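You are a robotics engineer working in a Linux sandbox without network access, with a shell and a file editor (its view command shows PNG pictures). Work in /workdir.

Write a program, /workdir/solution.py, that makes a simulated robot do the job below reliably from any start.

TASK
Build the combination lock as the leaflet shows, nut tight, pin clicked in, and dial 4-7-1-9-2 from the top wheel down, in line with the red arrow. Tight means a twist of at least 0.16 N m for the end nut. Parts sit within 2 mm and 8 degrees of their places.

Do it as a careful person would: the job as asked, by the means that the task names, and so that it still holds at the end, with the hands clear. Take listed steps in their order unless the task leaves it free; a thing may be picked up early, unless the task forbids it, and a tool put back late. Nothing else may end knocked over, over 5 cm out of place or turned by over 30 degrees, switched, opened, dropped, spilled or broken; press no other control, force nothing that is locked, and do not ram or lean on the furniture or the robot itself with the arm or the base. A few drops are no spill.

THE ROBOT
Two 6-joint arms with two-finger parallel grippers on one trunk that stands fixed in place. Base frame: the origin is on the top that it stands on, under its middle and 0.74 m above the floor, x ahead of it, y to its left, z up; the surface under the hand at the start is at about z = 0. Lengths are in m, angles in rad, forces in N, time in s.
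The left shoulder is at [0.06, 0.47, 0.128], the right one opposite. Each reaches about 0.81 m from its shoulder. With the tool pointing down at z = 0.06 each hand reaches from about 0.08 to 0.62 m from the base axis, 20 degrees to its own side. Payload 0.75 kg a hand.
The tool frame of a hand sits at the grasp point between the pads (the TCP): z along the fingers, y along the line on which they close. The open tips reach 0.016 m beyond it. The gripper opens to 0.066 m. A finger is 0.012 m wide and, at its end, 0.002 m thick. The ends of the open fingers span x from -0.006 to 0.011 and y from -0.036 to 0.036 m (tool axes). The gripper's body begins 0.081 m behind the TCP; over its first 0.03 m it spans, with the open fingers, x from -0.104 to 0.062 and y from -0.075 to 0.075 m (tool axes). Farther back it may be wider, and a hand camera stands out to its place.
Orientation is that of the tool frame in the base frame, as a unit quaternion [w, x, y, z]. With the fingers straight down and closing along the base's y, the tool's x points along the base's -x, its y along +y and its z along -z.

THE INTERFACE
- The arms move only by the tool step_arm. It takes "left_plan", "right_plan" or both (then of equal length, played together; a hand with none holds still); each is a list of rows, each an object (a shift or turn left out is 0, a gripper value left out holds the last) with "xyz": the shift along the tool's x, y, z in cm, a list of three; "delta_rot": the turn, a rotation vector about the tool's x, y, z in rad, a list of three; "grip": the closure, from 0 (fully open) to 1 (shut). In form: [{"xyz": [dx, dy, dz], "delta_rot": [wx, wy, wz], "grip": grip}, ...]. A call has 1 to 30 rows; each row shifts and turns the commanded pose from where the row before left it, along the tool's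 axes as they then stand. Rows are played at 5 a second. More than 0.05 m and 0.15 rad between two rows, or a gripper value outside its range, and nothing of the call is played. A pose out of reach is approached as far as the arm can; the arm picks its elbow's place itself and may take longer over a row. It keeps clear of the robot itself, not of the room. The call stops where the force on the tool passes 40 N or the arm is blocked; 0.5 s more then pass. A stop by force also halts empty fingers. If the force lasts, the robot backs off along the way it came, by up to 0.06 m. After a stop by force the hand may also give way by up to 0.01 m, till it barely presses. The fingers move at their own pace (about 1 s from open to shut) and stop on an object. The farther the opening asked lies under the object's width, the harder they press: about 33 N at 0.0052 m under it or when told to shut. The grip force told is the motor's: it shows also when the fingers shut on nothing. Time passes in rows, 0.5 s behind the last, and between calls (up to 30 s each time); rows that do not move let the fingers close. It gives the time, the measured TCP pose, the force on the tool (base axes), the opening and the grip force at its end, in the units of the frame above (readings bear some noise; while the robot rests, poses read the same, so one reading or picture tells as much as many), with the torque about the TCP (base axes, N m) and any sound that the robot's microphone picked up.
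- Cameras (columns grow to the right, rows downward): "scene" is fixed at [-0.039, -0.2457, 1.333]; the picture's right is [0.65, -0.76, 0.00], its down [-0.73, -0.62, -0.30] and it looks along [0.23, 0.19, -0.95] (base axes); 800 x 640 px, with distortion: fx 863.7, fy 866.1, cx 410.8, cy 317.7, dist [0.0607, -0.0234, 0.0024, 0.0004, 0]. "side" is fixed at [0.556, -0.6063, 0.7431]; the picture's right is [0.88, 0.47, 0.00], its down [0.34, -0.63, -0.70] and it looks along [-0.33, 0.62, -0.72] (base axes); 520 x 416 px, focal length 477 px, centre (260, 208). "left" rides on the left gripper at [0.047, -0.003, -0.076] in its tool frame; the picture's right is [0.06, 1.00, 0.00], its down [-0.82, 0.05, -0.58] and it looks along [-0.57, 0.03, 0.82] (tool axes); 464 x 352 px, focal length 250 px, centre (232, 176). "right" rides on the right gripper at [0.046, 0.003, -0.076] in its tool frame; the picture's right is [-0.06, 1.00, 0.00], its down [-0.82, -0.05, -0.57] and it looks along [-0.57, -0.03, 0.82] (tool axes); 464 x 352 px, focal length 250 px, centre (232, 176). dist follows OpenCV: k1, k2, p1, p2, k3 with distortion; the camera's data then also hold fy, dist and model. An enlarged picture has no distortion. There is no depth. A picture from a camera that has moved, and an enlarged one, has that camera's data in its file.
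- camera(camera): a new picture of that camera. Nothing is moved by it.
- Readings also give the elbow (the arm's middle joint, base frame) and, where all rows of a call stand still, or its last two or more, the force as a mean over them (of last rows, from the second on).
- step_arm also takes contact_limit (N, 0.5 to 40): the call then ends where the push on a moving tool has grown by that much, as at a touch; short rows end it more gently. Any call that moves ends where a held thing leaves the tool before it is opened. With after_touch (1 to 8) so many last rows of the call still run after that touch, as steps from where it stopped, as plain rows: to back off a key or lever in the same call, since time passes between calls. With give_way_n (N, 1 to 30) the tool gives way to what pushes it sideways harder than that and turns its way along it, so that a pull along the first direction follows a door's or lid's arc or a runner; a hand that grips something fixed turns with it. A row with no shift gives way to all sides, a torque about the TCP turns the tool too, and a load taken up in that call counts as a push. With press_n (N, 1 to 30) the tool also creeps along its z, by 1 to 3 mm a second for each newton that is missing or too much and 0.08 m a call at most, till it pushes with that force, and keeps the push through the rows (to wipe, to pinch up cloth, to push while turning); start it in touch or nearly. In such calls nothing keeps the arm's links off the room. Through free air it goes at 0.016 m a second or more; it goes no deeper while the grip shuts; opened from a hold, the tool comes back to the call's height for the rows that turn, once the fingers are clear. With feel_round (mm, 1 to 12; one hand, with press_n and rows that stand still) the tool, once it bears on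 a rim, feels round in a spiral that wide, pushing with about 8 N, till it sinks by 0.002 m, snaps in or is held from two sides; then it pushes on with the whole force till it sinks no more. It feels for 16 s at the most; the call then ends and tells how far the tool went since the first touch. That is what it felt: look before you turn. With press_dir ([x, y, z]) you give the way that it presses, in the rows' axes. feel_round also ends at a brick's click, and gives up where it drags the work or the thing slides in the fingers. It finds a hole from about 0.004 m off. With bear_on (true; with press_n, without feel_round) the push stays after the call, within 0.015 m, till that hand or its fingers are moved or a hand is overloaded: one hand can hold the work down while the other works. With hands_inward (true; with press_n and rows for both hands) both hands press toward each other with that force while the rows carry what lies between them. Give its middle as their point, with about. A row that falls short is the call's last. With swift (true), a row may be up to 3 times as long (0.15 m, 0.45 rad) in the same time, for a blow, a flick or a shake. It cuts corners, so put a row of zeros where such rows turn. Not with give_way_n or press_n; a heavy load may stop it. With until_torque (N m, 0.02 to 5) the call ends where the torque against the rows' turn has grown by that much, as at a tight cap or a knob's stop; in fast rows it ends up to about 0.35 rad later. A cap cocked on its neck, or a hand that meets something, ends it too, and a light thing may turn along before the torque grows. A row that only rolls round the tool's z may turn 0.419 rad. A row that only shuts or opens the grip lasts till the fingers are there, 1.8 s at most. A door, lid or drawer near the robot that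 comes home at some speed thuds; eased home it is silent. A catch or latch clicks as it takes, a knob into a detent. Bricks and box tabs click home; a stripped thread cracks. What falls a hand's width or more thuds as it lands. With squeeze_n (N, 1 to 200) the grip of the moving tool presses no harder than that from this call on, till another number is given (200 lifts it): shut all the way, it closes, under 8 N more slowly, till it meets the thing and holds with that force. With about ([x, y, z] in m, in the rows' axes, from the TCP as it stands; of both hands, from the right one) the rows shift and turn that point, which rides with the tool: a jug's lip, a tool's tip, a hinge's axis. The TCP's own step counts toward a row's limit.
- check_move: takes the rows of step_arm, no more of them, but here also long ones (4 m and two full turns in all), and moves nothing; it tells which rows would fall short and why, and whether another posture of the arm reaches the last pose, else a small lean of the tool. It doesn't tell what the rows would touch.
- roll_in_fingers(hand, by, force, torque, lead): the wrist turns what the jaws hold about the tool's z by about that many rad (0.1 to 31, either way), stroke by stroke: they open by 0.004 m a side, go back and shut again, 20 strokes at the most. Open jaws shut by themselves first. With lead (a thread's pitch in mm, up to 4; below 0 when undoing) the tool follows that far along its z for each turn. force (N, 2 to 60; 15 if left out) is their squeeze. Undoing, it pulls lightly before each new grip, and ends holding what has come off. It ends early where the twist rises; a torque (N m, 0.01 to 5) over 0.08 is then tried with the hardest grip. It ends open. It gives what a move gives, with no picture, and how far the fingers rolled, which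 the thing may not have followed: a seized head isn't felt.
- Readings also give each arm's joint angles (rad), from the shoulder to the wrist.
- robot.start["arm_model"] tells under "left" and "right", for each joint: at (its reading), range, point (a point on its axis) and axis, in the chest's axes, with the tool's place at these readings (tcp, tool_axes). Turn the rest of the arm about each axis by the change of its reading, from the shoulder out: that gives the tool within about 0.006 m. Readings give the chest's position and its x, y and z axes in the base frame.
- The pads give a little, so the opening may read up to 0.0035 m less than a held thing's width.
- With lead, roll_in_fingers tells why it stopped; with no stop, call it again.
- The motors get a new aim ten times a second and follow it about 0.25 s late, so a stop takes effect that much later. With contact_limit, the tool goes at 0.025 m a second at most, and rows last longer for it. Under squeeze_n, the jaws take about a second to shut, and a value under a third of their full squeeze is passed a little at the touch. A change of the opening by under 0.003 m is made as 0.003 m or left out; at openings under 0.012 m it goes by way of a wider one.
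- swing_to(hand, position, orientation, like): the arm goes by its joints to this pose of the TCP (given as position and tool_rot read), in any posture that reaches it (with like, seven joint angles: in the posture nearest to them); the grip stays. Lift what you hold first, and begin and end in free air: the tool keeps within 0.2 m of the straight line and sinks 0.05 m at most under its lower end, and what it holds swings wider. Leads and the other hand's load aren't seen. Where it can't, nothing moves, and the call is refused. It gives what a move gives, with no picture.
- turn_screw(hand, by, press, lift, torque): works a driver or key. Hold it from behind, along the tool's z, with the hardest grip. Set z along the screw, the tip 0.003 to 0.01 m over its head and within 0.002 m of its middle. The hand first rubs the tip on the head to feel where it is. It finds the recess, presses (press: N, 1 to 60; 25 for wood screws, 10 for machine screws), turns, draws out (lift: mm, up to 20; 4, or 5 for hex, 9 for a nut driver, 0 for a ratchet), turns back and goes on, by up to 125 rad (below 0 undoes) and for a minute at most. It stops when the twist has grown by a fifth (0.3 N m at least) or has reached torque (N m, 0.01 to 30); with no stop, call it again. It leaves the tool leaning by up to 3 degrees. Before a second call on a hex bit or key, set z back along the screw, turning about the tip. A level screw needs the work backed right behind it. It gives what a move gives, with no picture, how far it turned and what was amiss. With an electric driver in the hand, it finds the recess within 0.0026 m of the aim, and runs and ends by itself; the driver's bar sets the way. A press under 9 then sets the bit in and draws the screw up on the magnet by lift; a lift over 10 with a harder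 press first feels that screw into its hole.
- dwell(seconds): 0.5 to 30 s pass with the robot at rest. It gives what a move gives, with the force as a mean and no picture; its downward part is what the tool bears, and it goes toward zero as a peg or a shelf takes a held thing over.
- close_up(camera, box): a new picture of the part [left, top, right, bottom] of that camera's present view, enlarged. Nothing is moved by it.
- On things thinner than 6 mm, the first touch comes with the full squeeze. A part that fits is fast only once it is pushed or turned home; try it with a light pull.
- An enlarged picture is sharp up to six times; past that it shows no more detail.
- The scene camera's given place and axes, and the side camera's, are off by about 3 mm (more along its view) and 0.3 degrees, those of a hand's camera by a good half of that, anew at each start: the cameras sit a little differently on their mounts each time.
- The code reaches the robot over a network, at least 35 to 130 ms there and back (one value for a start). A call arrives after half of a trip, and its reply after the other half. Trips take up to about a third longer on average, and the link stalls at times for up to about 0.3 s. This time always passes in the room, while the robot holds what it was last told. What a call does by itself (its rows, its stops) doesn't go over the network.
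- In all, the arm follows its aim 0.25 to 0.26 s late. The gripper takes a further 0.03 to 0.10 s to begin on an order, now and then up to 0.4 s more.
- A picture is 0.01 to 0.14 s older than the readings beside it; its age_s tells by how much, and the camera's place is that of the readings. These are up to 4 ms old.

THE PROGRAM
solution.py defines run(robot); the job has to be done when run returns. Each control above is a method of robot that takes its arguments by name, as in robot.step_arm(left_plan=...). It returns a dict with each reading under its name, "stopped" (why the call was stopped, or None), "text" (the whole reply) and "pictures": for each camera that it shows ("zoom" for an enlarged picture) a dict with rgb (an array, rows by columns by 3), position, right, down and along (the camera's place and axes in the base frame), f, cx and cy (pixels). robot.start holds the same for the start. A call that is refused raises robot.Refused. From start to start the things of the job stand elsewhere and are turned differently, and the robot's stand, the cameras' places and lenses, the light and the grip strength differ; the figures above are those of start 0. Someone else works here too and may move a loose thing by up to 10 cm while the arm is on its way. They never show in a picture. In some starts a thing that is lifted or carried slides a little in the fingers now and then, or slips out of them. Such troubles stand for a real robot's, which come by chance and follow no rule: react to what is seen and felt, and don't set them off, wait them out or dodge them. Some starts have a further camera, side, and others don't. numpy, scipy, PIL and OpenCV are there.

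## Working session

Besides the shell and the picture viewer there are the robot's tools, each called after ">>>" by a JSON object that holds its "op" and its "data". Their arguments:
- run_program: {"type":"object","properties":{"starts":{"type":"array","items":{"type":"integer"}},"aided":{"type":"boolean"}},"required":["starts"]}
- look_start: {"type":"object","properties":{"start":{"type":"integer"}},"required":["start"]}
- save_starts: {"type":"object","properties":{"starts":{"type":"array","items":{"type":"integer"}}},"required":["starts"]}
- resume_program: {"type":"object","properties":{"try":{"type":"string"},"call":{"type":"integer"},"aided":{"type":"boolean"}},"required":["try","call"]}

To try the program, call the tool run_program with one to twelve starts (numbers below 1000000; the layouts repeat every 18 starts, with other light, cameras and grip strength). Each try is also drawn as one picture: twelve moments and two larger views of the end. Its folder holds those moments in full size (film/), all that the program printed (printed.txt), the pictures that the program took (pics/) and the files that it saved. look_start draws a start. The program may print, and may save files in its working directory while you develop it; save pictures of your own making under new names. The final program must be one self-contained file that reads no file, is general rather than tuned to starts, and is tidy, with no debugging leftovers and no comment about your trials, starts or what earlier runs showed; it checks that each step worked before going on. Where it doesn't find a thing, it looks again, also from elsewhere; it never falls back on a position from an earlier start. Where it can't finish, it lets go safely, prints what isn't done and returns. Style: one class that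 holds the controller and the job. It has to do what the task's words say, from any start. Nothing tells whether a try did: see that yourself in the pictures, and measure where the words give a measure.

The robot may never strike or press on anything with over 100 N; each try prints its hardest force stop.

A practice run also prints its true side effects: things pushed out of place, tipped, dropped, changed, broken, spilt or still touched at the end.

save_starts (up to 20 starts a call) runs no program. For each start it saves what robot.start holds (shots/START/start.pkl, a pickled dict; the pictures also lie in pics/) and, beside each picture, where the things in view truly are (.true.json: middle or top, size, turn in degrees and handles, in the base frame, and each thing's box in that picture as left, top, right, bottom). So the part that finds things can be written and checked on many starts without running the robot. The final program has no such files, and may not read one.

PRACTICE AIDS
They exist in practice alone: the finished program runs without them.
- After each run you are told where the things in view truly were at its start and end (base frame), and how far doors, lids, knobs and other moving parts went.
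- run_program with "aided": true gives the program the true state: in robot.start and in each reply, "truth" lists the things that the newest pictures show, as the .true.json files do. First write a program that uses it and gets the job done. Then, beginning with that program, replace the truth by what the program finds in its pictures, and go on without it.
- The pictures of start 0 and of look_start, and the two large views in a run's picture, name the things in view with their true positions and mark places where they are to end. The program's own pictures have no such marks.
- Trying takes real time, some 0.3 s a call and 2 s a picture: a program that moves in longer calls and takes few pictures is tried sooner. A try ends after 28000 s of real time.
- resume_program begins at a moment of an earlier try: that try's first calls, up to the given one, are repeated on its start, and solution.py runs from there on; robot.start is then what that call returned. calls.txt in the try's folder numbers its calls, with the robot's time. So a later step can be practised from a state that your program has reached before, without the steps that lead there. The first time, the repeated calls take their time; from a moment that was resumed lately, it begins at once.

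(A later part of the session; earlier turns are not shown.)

```bash
cd /workdir && sed -n 270,282p src/40_class.py; echo ......; sed -n 520,800p src/40_class.py
```

```text
        middle = np.clip(project(arm.lens, target), half, arm.lens.size - half)
        box = np.r_[middle - half, middle + half].round().tolist()
        view = make_view(self.robot.close_up(camera=arm.name, box=box)["pictures"]["zoom"])
        arm.read = view.frame @ invert(arm.mount)
        view.joints, view.mount = arm.joints, invert(forward(arm.chain, arm.joints)[0]) @ view.frame
        self.place_view(arm, view)
        for side in (1, -1):
            hide(view, carry(view.tool, finger_corners(arm.gap, side)))
        return view

    def place_view(self, arm, view):
        camera = forward(arm.chain, view.joints, arm.errors)[0] @ view.mount
        view.frame, view.tool = camera @ nudge(np.eye(4), arm.errors[12:]), camera @ invert(arm.mount)
......

    def pick(self, arm, part, to_mount):
        """Takes a loose part and lifts it; tells whether the hand holds it."""
        kind = PARTS[part.kind]
        for _ in range(3):
            plan, planned, practised = self.hover(arm, part, to_mount), part.frame, len(arm.sightings) > 2
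            if plan is None or not self.sight_part(arm, part):
                return False
            change = offset(part.frame, planned)
            turned = part.kind == "hub" and to_mount and abs(wrap(change[5], np.pi)) > 0.3
            if practised and np.linalg.norm(change[:2]) < 0.012 and not turned:
                break
        goal = nudge(plan.tool, np.r_[change[:2], 0, 0, 0, 0])
        arm.tried.append((goal, 1.0))
        self.steer(arm, lift(goal, 0.016), opening=kind.opening)
        self.settle(arm, goal, 1.2 * MM)
        if self.lower(arm, lift(goal, -0.6 * MM), 0.009) > 0.004:
            self.rise(arm, 0.03)
            return False
        if not self.take(arm, part.kind, part.frame):
            self.let_go(arm, 0.035)
            return False
        self.loose = [other for other in self.loose if other is not part]
        self.rise(arm, 0.045 if part.kind == "pin" else 0.035)
        return self.sight_held(arm)

    def take(self, arm, kind, frame):
        """Shuts the fingers on a part at frame; tells whether they hold it."""
        self.grip(arm, 0)
        arm.held = Record(kind=kind, frame=invert(self.tool(arm)) @ frame, origin=frame)
        arm.held.frame[1, 3] = 0
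        return self.holds(arm)

    def let_go(self, arm, rise):
        self.grip(arm, PARTS[arm.held.kind].opening)
        arm.held = None
        self.rise(arm, rise)

    def free_spot(self, arm):
        """Where arm can lay down what it holds so that it is best mounted from there: the part's pose, or None."""
        balls, boxes, options = self.obstacles(arm), hand_boxes(PARTS[arm.held.kind].opening), []
        low = balls[balls[:, 2] < 0.1]
        nearer = min(self.arms, key=self.stretch_at_lock)
        for spot in (np.array([x, y, 0]) for x in np.arange(0.08, 0.5, 0.02) for y in np.arange(-0.3, 0.31, 0.02)):
            room = np.min(np.linalg.norm(low[:, :2] - spot[:2], axis=1) - low[:, 3])
            ahead = upright(spot, yaw_of(tool_pose(spot, bearing(arm.chain, spot), 0) @ arm.held.frame))
            cost = (self.strain(nearer, tool_pose(spot, bearing(nearer.chain, spot), 0), 0.06)
                    + self.strain(arm, ahead @ invert(arm.held.frame)) + 40 * max(0.07 - room, 0))
            if room > 0.033 and np.isfinite(cost):
                options.append((cost + 0.5 * np.linalg.norm(spot - self.lock[:3, 3]), ahead))
        found = []
        for cost, ahead in sorted(options, key=lambda option: option[0])[:25]:
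            for frame in (ahead @ upright([0, 0, 0], angle) for angle in (0, 0.4, -0.4, 0.8, -0.8)):
                tool = frame @ invert(arm.held.frame)
                if (np.isfinite(self.strain(arm, tool)) and posture(arm.chain, tool, arm.errors) is not None
                        and min(clearance(lift(tool, height), boxes, balls) for height in (0, 0.02, 0.04)) > 0.012):
                    plan = self.plan_grasp(nearer, Record(kind=arm.held.kind, frame=frame), True)
                    found += [(cost + plan.cost, frame)] if plan is not None else []
                    break
            if len(found) == 5:
                break
        return min(found, key=lambda option: option[0], default=(0, None))[1]

    def lay_down(self, arm):
        """Lays the held ring on a free spot of the table, or sets the pin back in its stand; tells whether it did."""
        spot, hover = (self.free_spot(arm), 0.03) if arm.held.kind != "pin" else (arm.held.origin, 0.04)
        if spot is None or not self.travel(arm, lift(spot, hover) @ invert(arm.held.frame)) or not self.holds(arm):
            return False
        self.sight_held(arm)
        goal = spot @ invert(arm.held.frame)
        self.lower(arm, lift(goal, 0.004))
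        self.lower(arm, lift(goal, -0.007), 0.005)
        there = self.tool(arm) @ arm.held.frame
        self.loose.append(Record(kind=arm.held.kind, frame=upright(np.r_[there[:2, 3], spot[2, 3]], yaw_of(there)),
                                 surveyed=False))
        self.let_go(arm, 0.035)
        return True

    def fetch(self, kind):
        """Gets a part into a hand that can mount it, by way of a free spot if need be; gives that arm, or None."""
        plan = self.best_grasp(kind, True)
        if kind != "pin" and (plan is None or plan.cost > AWKWARD):
            relay = self.best_grasp(kind, False)
            if relay is not None:
                self.make_room(relay.arm)
                if not (self.pick(relay.arm, relay.part, False) and self.lay_down(relay.arm)):
                    return None
                plan = self.best_grasp(kind, True)
        if plan is not None and self.take_over(plan.arm) and self.pick(plan.arm, plan.part, True):
            return plan.arm
        return None

    # ------------------------------------------------------------ the hand round the spindle

    def straddle_pose(self, arm, tips, twist=0.0, back=0.0):
        """The tool on the lock's axis, its fingertips at that height (mm), rolled clockwise by twist."""
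        heading = bearing(arm.chain, arm.lock[:3, 3])
        spot = carry(arm.lock, [0, 0, tips * MM]) - back * np.array([np.cos(heading), np.sin(heading), 0])
        return tool_pose(spot, heading - twist, 0, 0)

    def twist(self, arm):
        return yaw_of(invert(self.straddle_pose(arm, 0)) @ self.tool(arm))

    def roll_to(self, arm, twist, step=0.4, **options):
        change, lead = twist - self.twist(arm), yaw_of(invert(arm.read) @ arm.aim)
        return self.roll(arm, change - lead + np.sign(change) * ROLL_LAG, step, **options)

    def on_axis(self, arm, frame, below):
        """The height (mm) of a frame that rides with the tool, if it is at the spindle and below that; else None."""
        place = carry(invert(arm.lock) @ self.tool(arm), frame[:3, 3]) / MM
        return place[2] if np.hypot(*place[:2]) < 20 and place[2] < below else None

    def straddle(self, arm):
        """Brings the open hand round the spindle from the side."""
        if self.on_axis(arm, FINGERTIPS, ENTRY_TIPS + 5) is None or self.tool(arm)[2, 2] > -0.995:
            self.back_out(arm)
            if not self.travel(arm, self.straddle_pose(arm, ENTRY_TIPS, back=0.05), WIDE):
                raise RuntimeError("the %s arm finds no way to the lock" % arm.name)
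            self.steer(arm, self.straddle_pose(arm, ENTRY_TIPS), 0.01)
        if arm.gap < WIDE - 10:
            self.grip(arm, WIDE)

    def back_out(self, arm):
        """Takes the hand, and what it holds, clear of the spindle."""
        if arm.lock is None:
            return
        lowest = self.on_axis(arm, FINGERTIPS if arm.held is None else arm.held.frame, SPINDLE_TOP + 5)
        if lowest is not None:
            self.rise(arm, (SPINDLE_TOP + 10 - lowest) * MM)
        if arm.held is None and self.on_axis(arm, FINGERTIPS, self.lock_top() + 3) is not None:
            tool = self.tool(arm)
            slot = unit(tool[:3, 0] * [1, 1, 0])
            self.steer(arm, nudge(tool, np.r_[0.05 * slot * np.sign(slot @ (arm.chain.shoulder - tool[:3, 3])), 0, 0, 0]), 0.01)

    def roll_room(self, arm, tips):
        """The least and the greatest twist that the hand round the spindle has room for."""
        boxes, balls, ends = hand_boxes(WIDE), self.obstacles(arm), []
        balls = balls[np.linalg.norm(balls[:, :2] - arm.lock[:2, 3], axis=1) > 0.06]
        for way in (-1, 1):
            twists = [0.3 * way]
            for twist in way * np.arange(0.4, 2.55, 0.1):
                if min(clearance(self.straddle_pose(arm, z, twist), boxes, balls) for z in (tips, ENTRY_TIPS)) < 0.012:
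                    break
                twists.append(twist)
            while len(twists) > 3 and not self.allowed(arm, [
                    arm.aim @ upright([0, 0, 0], share * (twists[-1] - self.twist(arm))) for share in np.linspace(0.1, 1, 10)]):
                del twists[-3:]
            ends.append(twists[-1])
        return ends

    def surround(self, arm, twist, low, high, pad_x=0.0):
        """Centres the open hand on the spindle at that twist, its tips between two heights; tells whether it did."""
        self.settle(arm, self.straddle_pose(arm, high, self.twist(arm)), 2 * MM)
        self.roll_to(arm, twist)
        goal = self.straddle_pose(arm, (low + high) / 2, twist) @ pose([-pad_x * MM, 0, 0])
        if self.miss(arm, goal)[2] < -6 * MM:
            self.settle(arm, goal, 1.5 * MM)
            self.lower(arm, goal)
        for attempt in range(12):
            miss = self.miss(arm, goal)
            level = abs(miss[2]) < (high - low) / 2 * MM
            if level and np.hypot(*miss[:2]) < (0.9 if attempt < 6 else 1.6) * MM and abs(miss[3:]).max() < 0.03:
                return True
            self.steer(arm, lift(goal, -miss[2] * level))
        return False

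    def retake(self, arm, height):
        """Takes hold of the next part where it hangs on the spindle."""
        kind = STACK[self.count]
        self.straddle(arm)
        self.surround(arm, 0.0, height + PARTS[kind].tips - 0.5, height + PARTS[kind].tips + 4)
        if not self.take(arm, kind, arm.lock @ upright([0, 0, height * MM])):
            self.let_go(arm, 0.0)

    # ------------------------------------------------------------ building

    def aim_at_lock(self, arm, angle, height):
        """Looks at the held part and the lock; gives the tool's pose for the part at height on the spindle."""
        view = self.look(arm, carry(arm.lock, [0, 0, 0.06]), 0.065)
        if not self.sight_held(arm):
            return None
        self.hide_held(arm, view)
        lock = self.sight_lock(arm, view)
        return (arm.lock if lock is None else lock) @ upright([0, 0, height * MM], angle) @ invert(arm.held.frame)

    def pass_rim(self, arm, angle, rim, depth):
        """Gets the held part past an edge at height rim by depth (mm), feeling for the way with small offsets."""
        for x, y, twist in PECKS:
            goal = self.aim_at_lock(arm, angle + twist * (arm.held.kind == "hub"), rim)
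            if goal is None:
                return False
            goal = nudge(goal, np.r_[arm.lock[:3, :3] @ [x * MM, y * MM, 0], 0, 0, 0])
            self.settle(arm, goal, 1.5 * MM)
            self.lower(arm, lift(goal, 3.5 * MM))
            self.settle(arm, goal, 0.7 * MM, 4)
            if self.lower(arm, lift(goal, -depth * MM), 0.005) < (depth - min(depth / 2, 3.5)) * MM:
                return True
            self.rise(arm, 7 * MM)
        return False

    def enter(self, arm, depth):
        """Carries the held part over the spindle and past its top; gives the part's turn about it, or None."""
        self.back_out(arm)
        angle, _ = self.mounting_turn(arm, arm.held.frame)
        over = arm.lock @ upright([0, 0, (SPINDLE_TOP + 12) * MM], angle) @ invert(arm.held.frame)
        return angle if self.travel(arm, over) and self.pass_rim(arm, angle, SPINDLE_TOP, depth) else None

    def thread_on(self, arm):
        """Puts the held ring on the spindle and carries it down to its seat; tells whether it let go of it there."""
        kind, seat = STACK[self.count], SEATS[self.count]
        angle = self.enter(arm, 7)
        if angle is None or kind != "collar" and not self.pass_rim(arm, angle, FLATS_TOP if kind == "hub" else seat + 9, 7):
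            return False
        here = self.tool(arm)
        goal = lift(here, seat * MM - (here @ arm.held.frame)[2, 3])
        for twist in (0, 0.02, -0.02, 0):
            if self.lower(arm, goal, 0.008) < 3 * MM:
                break
            self.rise(arm, 4 * MM)
            goal = self.aim_at_lock(arm, angle + twist, seat)
            if goal is None:
                return False
        self.let_go(arm, 0.0)
        self.back_out(arm)
        return True

    def grip_nut(self, arm):
        """Shuts the fingers round the spindle; tells whether it is the nut that they have."""
        self.grip(arm, 0)
        return -3.5 < arm.gap - PARTS["nut"].width < 0.7

    def run_nut(self, arm, angle, step):
        """Turns the nut clockwise by angle, stroke by stroke; tells whether it ran freely."""
        self.straddle(arm)
        start, end = self.roll_room(arm, NUT_TIPS[0])[::int(np.sign(angle))]
        left, free, limit = angle / (end - start), True, 0.13 if angle > 0 else 0.4
        for _ in range(int(left) + 5):
            if left > 0.02 and free and self.surround(arm, start, *NUT_TIPS):
                if self.grip_nut(arm):
                    free = self.roll(arm, min(left, 1) * (end - start), step, until_torque=limit)
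                    left -= 1
                self.grip(arm, PARTS["nut"].opening)
        return free

    def tighten(self, arm):
        """Twists the seated nut in small steps till it bears well over what counts as tight; tells whether it did."""
        self.straddle(arm)
        if not self.surround(arm, -0.4, *NUT_TIPS, PAD_X):
            return False
        idle, torques = [], [0.0]
        for _ in range(7):
            self.roll(arm, 0.02)
            idle.append(arm.torque)
        if self.grip_nut(arm):
            while len(torques) < 25 and np.mean(torques[-2:]) < TIGHT and self.roll(arm, 0.015):
                torques.append(arm.torque - np.mean(idle[2:]))
        self.grip(arm, PARTS["nut"].opening)
        return np.mean(torques[-2:]) >= TIGHT or np.mean(torques[-6:]) > 0.85 * TIGHT

    def screw_on(self, arm):
        """Starts the held nut on the thread, runs it down, slowly at last, and tightens it; tells whether it is tight."""
        height = self.on_axis(arm, arm.held.frame, SPINDLE_TOP - 2.5)
        if height is not None:
            self.lower(arm, lift(self.tool(arm), -4 * MM))
        elif self.enter(arm, 5.5) is None:
            return False
        brisk = 2 * np.pi * ((THREAD_TOP - 0.4 if height is None else height - 1) - SEATS[self.count]) / THREAD_PITCH
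        start = self.twist(arm)
        if brisk > 6 and np.linalg.norm(arm.held.frame[:2, 3]) < 2.5 * MM:
            self.roll_to(arm, self.roll_room(arm, NUT_TIPS[0])[1], 0.1, until_torque=0.13)
        brisk -= self.twist(arm) - start
        self.let_go(arm, 0.0)
        free = brisk < 0.5 or self.run_nut(arm, brisk, 0.3)
        for _ in range(8):
            free = free and self.run_nut(arm, 4.5, 0.025)
            if not self.seated(self.sight_mounted(arm)):
                if not free:
                    self.run_nut(arm, -np.pi, 0.2)
                return False
            if not free and self.tighten(arm):
                return True
```

```bash
cd /workdir && sed -n 800,1025p src/40_class.py
```

```text
                return True
            free = True
        return False

    def press_home(self, arm, floor):
        """Pushes down harder and harder till the pin clicks or the tips near floor (mm); tells whether it clicked."""
        goal, sag = self.tool(arm), arm.sag
        for _ in range(25):
            clicked = "snap" in arm.heard or "click" in arm.heard
            if clicked or arm.force[2] > 34 or (self.tool(arm) @ FINGERTIPS)[2, 3] < floor * MM:
                break
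            self.steer(arm, lift(goal, -self.miss(arm, goal)[2] - 4 * MM), 0.004)
        for share in (0.5, 0.5, 0):
            arm.sag = sag + share * (arm.sag - sag)
            self.steer(arm, lift(goal, -self.miss(arm, goal)[2]))
        return clicked

    def push_in(self, arm):
        """Sets the held pin into the spindle and pushes it home, if need be with the palm; tells whether it clicked."""
        if self.on_axis(arm, arm.held.frame, SPINDLE_TOP - 8) is None:
            arm.heard = ""
            if self.enter(arm, 9) is None:
                return False
        here = self.tool(arm)
        goal = lift(here, SEATS[-1] * MM - (here @ arm.held.frame)[2, 3])
        self.lower(arm, goal, 0.006)
        self.settle(arm, goal, 1.5 * MM, 2)
        clicked = self.holds(arm) and self.press_home(arm, SPINDLE_TOP + 3)
        deep = self.holds(arm) and self.miss(arm, goal)[2] > -8 * MM
        self.grip(arm, WIDE)
        arm.held = None
        if deep and not clicked:
            self.straddle(arm)
            if self.surround(arm, 0.0, 66, 76):
                self.lower(arm, self.straddle_pose(arm, SEATS[1]), 0.006)
                clicked = self.press_home(arm, SEATS[1])
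        self.rise(arm, 0.025)
        return clicked

    def mount(self, arm):
        """Brings the held part to its place; tells whether it is seen there."""
        kind = STACK[self.count]
        for _ in range(3):
            done = self.holds(arm) and {"nut": self.screw_on, "pin": self.push_in}.get(kind, self.thread_on)(arm)
            if self.holds(arm):
                if kind != "pin":
                    return False
                continue
            if arm.held is not None:
                self.let_go(arm, 0.0)
                self.back_out(arm)
            height = self.sight_mounted(arm)
            if self.seated(height) and (done or kind not in ("nut", "pin")):
                return True
            if height is not None:
                self.retake(arm, height)
            if arm.held is None or kind not in ("nut", "pin"):
                return False
        return False

    def empty_hands(self):
        for arm in self.arms:
            if self.holds(arm) and (arm.held.kind != "nut" or self.on_axis(arm, arm.held.frame, SPINDLE_TOP - 3) is None):
                self.back_out(arm)
                self.lay_down(arm)
            if arm.held is not None:
                self.let_go(arm, 0.0)

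    def add_part(self):
        """Gets the next part to its place; after a setback it looks afresh at where everything is."""
        kind = STACK[self.count]
        for arm in self.arms:
            arm.tried = []
        for _ in range(7):
            arm = self.fetch(kind) if any(part.kind == kind for part in self.loose) else self.arm_for_lock()
            if arm is not None and self.mount(arm):
                return
            self.empty_hands()
            self.survey()
        raise RuntimeError("the %s does not get to its place" % kind)

    # ------------------------------------------------------------ dialling

    def read_dial(self, arm):
        """The counterclockwise turn that each wheel still needs."""
        scores = []
        for yaw, lean in ((-0.8, -0.4), (-0.2, -0.4), (0.4, -0.4), (-0.5, -0.25), (-1.2, -0.4), (0.1, -0.6)):
            if self.visit_lock(arm, yaw, lean, 0.035, 0.145):
                view = self.look(arm, carry(arm.lock, [0, 0, 0.07]), 0.048)
                lock = self.sight_lock(arm, view)
                stack = fit_shape([view], stack_shape, arm.lock if lock is None else lock, STACK_PLAY,
                                  widths=(8, 6, 4, 3, 2, 2))
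                if stack.support > 0.55:
                    scores.append([wheel_scores(view, stack.frame, wheel) for wheel in range(len(CODE))])
            turns = [best_turn(views) for views in zip(*scores)]
            if len(scores) > 1 and None not in turns:
                return turns
        raise RuntimeError("the wheels cannot be read")

    def turn_wheel(self, arm, wheel, angle):
        """Turns a wheel clockwise by angle; it always ends clockwise, so that the stack's play lies one way."""
        seat = SEATS[2 * wheel + 1]
        self.straddle(arm)
        least, most = self.roll_room(arm, seat)
        angle = np.clip(angle, least - most + SLACK_TURN, most - least)
        back = min(angle - SLACK_TURN, 0)
        twist, tips = np.clip(-angle / 2, least - back, most - max(angle, 0)), (seat - 0.5, seat + 4.5)
        if wheel == 0:  # the palm meets the pin before the tips are all the way down
            self.surround(arm, twist, seat + 10, seat + 22)
            lowest = seat + 2 + self.lower(arm, self.straddle_pose(arm, seat + 2, twist), 0.005) / MM
            tips = (lowest - 3, lowest + 0.9)
        if self.surround(arm, twist, *tips):
            self.grip(arm, 0)
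            end = self.twist(arm) + angle
            if back == 0 or self.roll(arm, back, 0.15, until_torque=0.4):
                self.roll_to(arm, end, 0.15, until_torque=0.4)
            self.grip(arm, WIDE)

    def dial(self):
        """Sets the wheels from the lowest up, since the fingers also turn the wheel above the one they hold."""
        arm, tries = self.arm_for_lock(), np.zeros(len(CODE), int)
        for _ in range(20):
            turns = self.read_dial(arm)
            wrong = [wheel for wheel, turn in enumerate(turns)
                     if abs(turn) > (DIAL_LIMIT if tries[wheel] > 1 or tries[wheel + 1:].any() else DIAL_AIM)]
            if not wrong:
                return
            tries[wrong[0]] += 1
            self.turn_wheel(arm, wrong[0], -turns[wrong[0]])
        raise RuntimeError("the wheels do not stay at the code")

    # ------------------------------------------------------------ finding things

    def tiles(self, camera, count):
        """A fixed camera's whole picture, and count by count enlarged ones that cover it."""
        whole, share = make_view(self.robot.camera(camera=camera)["pictures"][camera]), 4 / (3 * count)
        corners = [whole.size * [a, b] for a in np.linspace(0, 1 - share, count) for b in np.linspace(0, 1 - share, count)]
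        boxes = [np.r_[corner, corner + share * whole.size].round().tolist() for corner in corners]
        return whole, [make_view(self.robot.close_up(camera=camera, box=box)["pictures"]["zoom"]) for box in boxes]

    def outlooks(self):
        """Pictures of the table: by the fixed cameras, with the arms parked in two ways, then by the hands."""
        for swing, camera, count in ((0.45, "scene", 4), (0.45, "side", 3), (1.1, "scene", 4)):
            if camera in self.robot.start["pictures"]:
                for arm in self.arms:
                    self.park(arm, swing)
                yield self.tiles(camera, count)
        for arm in self.arms if self.lock is not None else []:
            spots = [np.array([x, y * np.sign(arm.chain.shoulder[1]), 0])
                     for x in np.arange(0.08, 0.5, 0.12) for y in np.arange(0.02, 0.45, 0.12)]
            for spot in sorted(spots, key=lambda spot: np.linalg.norm(spot - self.lock[:3, 3])):
                if any(part.kind == STACK[self.count] for part in self.loose):
                    return
                heading = bearing(arm.chain, spot)
                self.make_room(arm)
                if self.travel(arm, tool_pose(spot + [-0.02 * np.cos(heading), -0.02 * np.sin(heading), 0.18], heading, -0.1)):
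                    view = self.look(arm, spot, 0.09)
                    yield view, [view]

    def is_clear(self, spot):
        """Whether nothing that is known stands at a spot of the table."""
        taken = [(self.lock, 0.04), (self.stand, 0.035)] + [(part.frame, 0.022) for part in self.loose]
        if self.leaflet is not None:
            ahead, aside, _ = carry(invert(self.leaflet), spot)
            if ahead > 0 and abs(aside) < 0.21:
                return False
        return all(frame is None or np.linalg.norm(spot[:2] - frame[:2, 3]) > room for frame, room in taken)

    def survey(self):
        """Finds the lock, the leaflet and the parts still to be mounted; while one is missing it looks on."""
        self.loose = []
        for whole, views in self.outlooks():
            table = table_colour(whole)
            for view in views:
                view.table = table
            if self.lock is None:
                self.lock = self.arms[0].lock = self.arms[1].lock = find_lock(views)
                if self.lock is None:
                    continue
            if self.leaflet is None:
                self.leaflet = find_leaflet(whole, views)
            for view in views:
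                hide(view, carry(self.lock, np.vstack([circle(19, 20), circle(19, self.lock_top())])[:, :3]))
            missing = list(STACK[self.count:])
            for part in self.loose:
                missing.remove(part.kind)
            stand = find_stand(views) if "pin" in missing else None
            if stand is not None:
                self.stand = stand
                self.loose.append(Record(kind="pin", frame=lift(stand, PIN_REST * MM), surveyed=True))
            self.loose += find_rings(views, missing, self.is_clear)
            if len(self.loose) == len(STACK) - self.count and self.leaflet is not None:
                return
        if self.lock is None:
            raise RuntimeError("the lock is nowhere to be seen")

    # ------------------------------------------------------------ the job

    def work(self):
        try:
            self.survey()
            for arm in self.arms:
                self.sight_fingers(arm)
            while self.count < len(STACK):
                self.add_part()
                self.count += 1
            self.dial()
        except (RuntimeError, self.robot.Refused) as trouble:
            print("Not done: %s; left to do: %s." % (trouble, ", ".join(STACK[self.count:] + ["dialling"])))
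        self.withdraw()

    def withdraw(self):
        try:
            self.empty_hands()
            for arm in self.arms:
                self.park(arm)
        except (RuntimeError, self.robot.Refused) as trouble:
            print("The hands are not parked: %s." % trouble)


def run(robot):
    LockBuilder(robot).work()
```

```bash
cd /workdir && cat src/20_things.py src/35_digits.py
```

```text
# ---------------------------------------------------------------- the things (sizes in mm)

FIRST_SEAT, STACK_PITCH, PIN_REST = 42.0, 11.0, 6.0
FLATS_TOP, THREAD_TOP, SPINDLE_TOP, THREAD_PITCH = 100.0, 111.0, 115.0, 1.5
STACK = ["hub", "wheel"] * 5 + ["collar", "nut", "pin"]
SEATS = [FIRST_SEAT + STACK_PITCH * (k // 2) + 2 * (k % 2) for k in range(11)] + [105.0, 67.5]
ARROW = [(-20.4, -5.2, 26.1), (-20.4, 0, 40.6), (-20.4, 5.2, 26.1)]


def ring_shape(outer, top, foot, bore, bore_top):
    curves = np.vstack([circle(outer, top), circle(foot, 0.4),
                        circle(bore, bore_top, 36), circle(bore, 0.4, 36)])
    return lambda eye: (curves, [tube(bore + 0.2, outer - 0.2, 0.3, top - 0.3)])


def hub_shape(eye):
    def body(x, y, z):
        solid = tube(0, 10.6, 0.6, 10.6)(x, y, z) | tube(0, 14.6, 0.6, 1.3)(x, y, z)
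        return solid & ((abs(x) > 6.6) | (x * x + y * y > 8.6 ** 2))
    return np.vstack([circle(15, 1.4), circle(10.8, 3.0, 20), circle(10.8, 10.8, 40),
                      double_d(8.28, 6.29, 10.9, 12), double_d(8.28, 6.29, 0.55, 12)]), [body]


def pin_shape(eye):
    curves = [circle(6, 75, 24), circle(9, 69.5, 32), circle(9, 48.3, 32),
              flanks(eye, 9, 49, 69, 10), flanks(eye, 3.3, 4, 46, 14)]
    return np.vstack(curves), [tube(0, 8.7, 48.3, 69.5), tube(0, 6, 69, 74.8)]


def threaded(shape, height):
    """A ring's shape where the spindle, with the ring at height on it, hides some of it."""
    spindle = [tube(0, 5.9, -height, SPINDLE_TOP - height), tube(0, 8, -height, 98 - height)]
    return lambda eye: (shape(eye)[0], shape(eye)[1] + spindle)


def plate_outline(eye, half_x=34, half_y=52, top=10.6, rounding=3.2):
    """The outline of a plate with rounded edges."""
    edges = []
    for normal, half, along, length in ((X_AXIS, half_x, Y_AXIS, half_y), (Y_AXIS, half_y, X_AXIS, half_x)):
        for out in (normal, -normal):
            near = eye @ out / MM > half
            core = out * (half - rounding) + Z_AXIS * (rounding - 1.2 if near else top - rounding)
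            ray = eye / MM - core
            rim = core + rounding * unit(out * ray[2] - Z_AXIS * (ray @ out))
            edges.append(line(rim - along * (length - 4), rim + along * (length - 4), 16))
    return np.vstack(edges)


def lock_shape(count):
    """The lock on its plate with the first count parts on it; the arrow faces -x."""
    wheels_top = FIRST_SEAT + STACK_PITCH * min(count // 2, 5) + 8 * (count > 10)
    stack_top = max(wheels_top, FIRST_SEAT + STACK_PITCH * min((count + 1) // 2, 5))

    def shape(eye):
        curves = [plate_outline(eye), rectangle(22.4, 22.4, 22.6), flanks(eye, 17, 26, wheels_top, 8)]
        curves += [line(ARROW[k - 1], ARROW[k], 6) for k in range(3)]
        solids = [block(22.1, 22.1, 0, 22.5), tube(0, 16.5, 0, wheels_top - 0.5), tube(0, 10.5, 0, stack_top),
                  lambda x, y, z: tube(0, 7.7, 0, 97.6)(x, y, z) & (abs(x) < 5.8), tube(0, 5.5, 0, 112.6)]
        if count == 0:
            curves += [circle(16.75, 42, 32), double_d(8, 6.08, 42, 6)]
        if count < 9:
            curves += [flanks(eye, 8, stack_top + 4, 95, 12), double_d(8, 6.08, 97.75, 6)]
        if count < 12:
            curves += [flanks(eye, 5.82, 106, 112, 4), circle(5.83, 112.8, 24), circle(3.6, 113.8, 24)]
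        else:
            solids += [tube(0, 14.5, 0, 114.5), tube(0, 8.7, 0, 142 if count > 12 else 0)]
        return np.vstack(curves), solids
    return shape


# width: where the fingers take it; tips: height of the fingertips over its underside;
# opening: for the grasp; leans: of the hand that mounts it
RING_LEANS = (0.0, -0.17, -0.35)
PARTS = {
    "hub": Record(shape=hub_shape, radius=15, height=11, width=21.6, tips=2.6, opening=28, leans=RING_LEANS),
    "wheel": Record(shape=ring_shape(17, 7.7, 17.08, 11.25, 7.35), radius=17, height=8.5, width=34, tips=1.2,
                    opening=46, leans=RING_LEANS),
    "collar": Record(shape=ring_shape(17, 7.65, 17, 8.26, 7.33), radius=17, height=8, width=34, tips=1.2,
                     opening=46, leans=RING_LEANS),
    "nut": Record(shape=ring_shape(14.5, 10, 14.8, 5.97, 10), radius=15, height=10, width=30, tips=2.0,
                  opening=42, leans=(0.0,)),
    "pin": Record(shape=pin_shape, radius=9, height=75, width=18, tips=56, opening=34,
                  leans=RING_LEANS + (-0.55, -0.75))}


# ---------------------------------------------------------------- the hand (tool axes, mm)

FULL_OPENING, TIP, PAD_X = 66.0, 15.5, 2.0
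FINGERTIPS = pose([0, 0, TIP * MM])
DOWN = np.diag([-1.0, 1.0, -1.0])
FINGER_SECTIONS = [(-5, 9, 2, 16), (-8, 12, 6, 6), (-14, 15, 12, -14), (-22, 21, 20, -41), (-31, 31, 28, -60)]
HAND_BOXES = [(-35, 32, -76, 76, -102, -78), (32, 63, -12, 12, -102, -74), (-113, -35, -26, 26, -141, -100),
              (-35, 35, -35, 35, -230, -102)]


def fingers_shape(gap):
    curves = []
    for side in (1, -1):
        def at(x, out, z):
            return x, side * (gap / 2 + out), z
        curves += [line(at(7.2, 0, 15.4), at(-2.8, 0, 15.4), 8), line(at(-3.8, 0, 15.4), at(-14.7, 3.4, -25.6), 16),
                   line(at(8.2, 0.5, 15.4), at(15.4, 11.9, -15.6), 16)]
    return lambda eye: (np.vstack(curves), [])


def finger_corners(gap, side):
    return MM * np.array([(x, side * (gap / 2 + y), z) for x0, x1, thickness, z in FINGER_SECTIONS
                          for x in (x0, x1) for y in (0, thickness)])


def hand_boxes(gap):
    """The hand as boxes: rows of middle and half size (m)."""
    boxes, ends = list(HAND_BOXES), [section[3] for section in FINGER_SECTIONS[:-1]] + [-78]
    for (x0, x1, thickness, _), near, far in zip(FINGER_SECTIONS[1:], ends, ends[1:]):
        boxes += [(x0, x1, gap / 2, gap / 2 + thickness, far, near),
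                  (x0, x1, -gap / 2 - thickness, -gap / 2, far, near)]
    bounds = MM * np.array(boxes, float).reshape(-1, 3, 2)
    return bounds.mean(2), (bounds[..., 1] - bounds[..., 0]) / 2


def clearance(tool, boxes, balls):
    """Least distance between the hand's boxes and balls (rows of middle and radius)."""
    local = carry(invert(tool), balls[:, :3])
    beyond = np.maximum(abs(local[:, None] - boxes[0]) - boxes[1], 0)
    return np.min(np.linalg.norm(beyond, axis=2) - balls[:, 3:])


def hide(view, points, margin=4):
    """Marks the picture within the hull of points as not to be used."""
    hull = cv2.convexHull(np.clip(project(view, points), -2e4, 2e4).astype(np.int32))
    cv2.fillConvexPoly(view.free, hull, 0)
    cv2.polylines(view.free, [hull], True, 0, 2 * margin)


def tool_pose(point, yaw, lean, pad_x=PAD_X):
    """The tool with the middle between its fingertips at point; it leans about its y axis."""
    axes = turn([0, 0, yaw]) @ DOWN @ turn([0, lean, 0])
    return pose(point - axes @ np.array([pad_x, 0, TIP]) * MM, axes)


# ---------------------------------------------------------------- the arm
# Its errors: six joint offsets, three sags, a shift of its base, and a nudge of its camera.

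ERROR_SPREAD = np.array([0.04] * 6 + [0.02] * 3 + [0.009, 0.009, 0.004] + [0.002] * 3 + [0.004] * 3)


def make_chain(model, chest):
    used = [k for k, (low, high) in enumerate(model["range"]) if high > low]
    points = np.array(model["point"])[used] + chest
    tool = pose(np.array(model["tcp"]) + chest, Rotation.from_matrix(np.array(model["tool_axes"]).T).as_matrix())
    return Record(used=used, home=np.array(model["at"])[used], limits=np.array(model["range"])[used],
                  points=points, axes=unit(np.array(model["axis"])[used]), tool=tool, shoulder=points[1],
                  wrist=carry(invert(tool), points[4]),
                  reach=np.linalg.norm(points[2] - points[1]) + np.linalg.norm(points[4] - points[2]))


def forward(chain, joints, errors=None):
    """The tool's pose and its Jacobian; with errors, where the tool truly is at these readings."""
    axes, shift = np.eye(3), np.zeros(3)
    if errors is not None:
        levers = forward(chain, joints)[1][2] * [0, 1, 1, 0, 1, 0]
        joints = joints + errors[:6] + levers * np.r_[0, errors[6:8], 0, errors[8], 0]
        shift = errors[9:12]
    points, directions = np.zeros((6, 3)), np.zeros((6, 3))
    for k in range(6):
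        points[k], directions[k] = axes @ chain.points[k] + shift, axes @ chain.axes[k]
        axes = axes @ turn(chain.axes[k] * (joints[k] - chain.home[k]))
        shift = points[k] - axes @ chain.points[k]
    frame = pose(shift, axes) @ chain.tool
    return frame, np.vstack([np.cross(directions, frame[:3, 3] - points).T, directions.T])


def inverse(chain, goal, joints, errors=None):
    """Joint readings near the given ones that put the tool at goal, or None."""
    joints = np.array(joints, float)
    for _ in range(40):
        frame, jacobian = forward(chain, joints, errors)
        miss = offset(goal, frame)
        if abs(miss).max() < 1e-5:
            return joints
        step = np.linalg.solve(jacobian.T @ jacobian + 1e-6 * np.eye(6), jacobian.T @ miss)
        joints += step * min(1, 0.4 / abs(step).max())
    return None


def bearing(chain, point):
    return np.arctan2(point[1] - chain.shoulder[1], point[0] - chain.shoulder[0])


def stretch(chain, tool):
    """How much of its full length the arm needs for this pose."""
    return np.linalg.norm(carry(tool, chain.wrist) - chain.shoulder) / chain.reach


def posture(chain, goal, errors=None):
    """The joints for goal with the elbow up and the wrist unflipped, or None."""
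    swing = wrap(bearing(chain, carry(goal, chain.wrist)) - bearing(chain, chain.points[4]))
    seed = chain.home + np.r_[swing * chain.axes[0, 2], np.zeros(5)]
    local = invert(forward(chain, seed)[0]) @ goal
    seed[5] += yaw_of(local) * np.sign(chain.axes[5] @ chain.tool[:3, 2])
    joints = inverse(chain, goal, seed, errors)
    if joints is None:
        return None
    joints[5] = wrap(joints[5])
    inside = np.all(joints > chain.limits[:, 0] + 0.12) and np.all(joints < chain.limits[:, 1] - 0.12)
    return joints if inside and abs(joints[3]) < 1.3 else None


def plan_rows(start, frames):
    rows = []
    for before, frame in zip([start] + frames, frames):
        local = invert(before) @ frame
        rows.append({"xyz": (100 * local[:3, 3]).tolist(), "delta_rot": turn_vector(local[:3, :3]).tolist()})
    return rows


def straight(start, step, pace):
    """Poses from start along a nudge, at most pace (m) apart."""
    count = int(max(1, np.ceil(np.linalg.norm(step[:3]) / pace), np.ceil(np.linalg.norm(step[3:]) / 0.12)))
    return [nudge(start, step * (k + 1) / count) for k in range(count)]


def lift(frame, height):
    return nudge(frame, np.r_[0, 0, height, 0, 0, 0])


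# ---------------------------------------------------------------- reading the wheels

CODE = (2, 9, 1, 7, 4)  # from the lowest wheel up
DIGIT_ANGLE, DIGIT_ROW = 36, 0.25
STACK_PLAY = np.array([1 * MM, 1 * MM, 0.5 * MM, 0.015, 0.015, 0.008])


def stack_shape(eye):
    """The finished stack with its arrow; it has some play in its socket."""
    curves = [flanks(eye, 17, 44, 104, 24), circle(16.8, 104.7, 40), circle(17, 97.2, 40), circle(14.5, 115, 40),
              flanks(eye, 9, 117, 136, 8)] + [line(ARROW[k - 1], ARROW[k], 6) for k in range(3)]
    return np.vstack(curves), [tube(0, 16.5, 0, 104.4), tube(0, 14.2, 0, 114.7), tube(0, 8.7, 0, 137)]


def digit_band():
    """A wheel's face unrolled counterclockwise from the middle of its 0, a degree to a column."""
    band = np.zeros((34, 360), np.float32)
    for digit in range(10):
        glyph = cv2.putText(np.zeros((160, 160), np.uint8), str(digit), (20, 135), cv2.FONT_HERSHEY_SIMPLEX, 5, 255, 23)
        x, y, width, height = cv2.boundingRect(glyph)
        glyph = cv2.resize(glyph[y:y + height, x:x + width], (15, 26), interpolation=cv2.INTER_AREA) / 255
        if digit == 1:
            glyph = np.pad(cv2.resize(glyph, (9, 26)), ((0, 0), (1, 5)))
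            glyph[-4:, 1:] = 1
        band[4:30, np.arange(-7, 8) + DIGIT_ANGLE * digit] = glyph
    return band


def wheel_scores(view, frame, wheel):
    """How well a wheel's face fits each counterclockwise turn, in degrees, that would bring its digit to the arrow."""
    eye, slack = carry(invert(frame), view.frame[:3, 3]) / MM, 12
    degrees = int(np.degrees(np.arctan2(eye[1], eye[0]))) + np.arange(-60, 61)
    heights = SEATS[2 * wheel + 1] + 4.25 - (np.arange(34 + 2 * slack) - 16.5 - slack) * DIGIT_ROW
    out = np.c_[np.cos(np.radians(degrees)), np.sin(np.radians(degrees)), np.zeros(len(degrees))]
    pixels = project(view, carry(frame, (17 * out + heights[:, None, None] * Z_AXIS) * MM))
    facing = np.sum(unit(eye[:2] - 17 * out[:, :2]) * out[:, :2], 1)
    weight = (in_sight(view, pixels) * np.clip(2 * facing - 0.4, 0, 1)).astype(np.float32)

    def detail(strip):
        return cv2.GaussianBlur(strip, (0, 0), 1.0) - cv2.GaussianBlur(strip, (0, 0), 9, sigmaY=0.5)
    seen, band = detail(sample(view.tone, pixels).mean(2)), detail(np.tile(digit_band(), 3))[3:-3, 360:840]
    scores = []
    for shift in range(2 * slack + 1):
        part, share = (layer[shift + 3:shift + 31] for layer in (seen, weight))
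        power = cv2.matchTemplate(band * band, share, cv2.TM_CCORR) * np.sum(share * part * part)
        match = cv2.matchTemplate(band, share * part, cv2.TM_CCORR) / np.sqrt(np.maximum(power, 1e-3))
        scores.append(match[0] * min(share.mean() / 0.15, 1))
    return np.roll(np.max(scores, 0), 180 - degrees[0] - DIGIT_ANGLE * CODE[wheel])


def best_turn(scores):
    """The turn that the scores of some views speak for, or None where they leave doubt."""
    total = np.sum(scores, 0)
    best = np.argmax(total)
    rival = total[abs(wrap(np.arange(360) - best, 360)) > 18].max()
    return wrap(np.radians(best)) if total[best] - rival > 0.1 and total[best] > 0.55 * len(scores) else None
```

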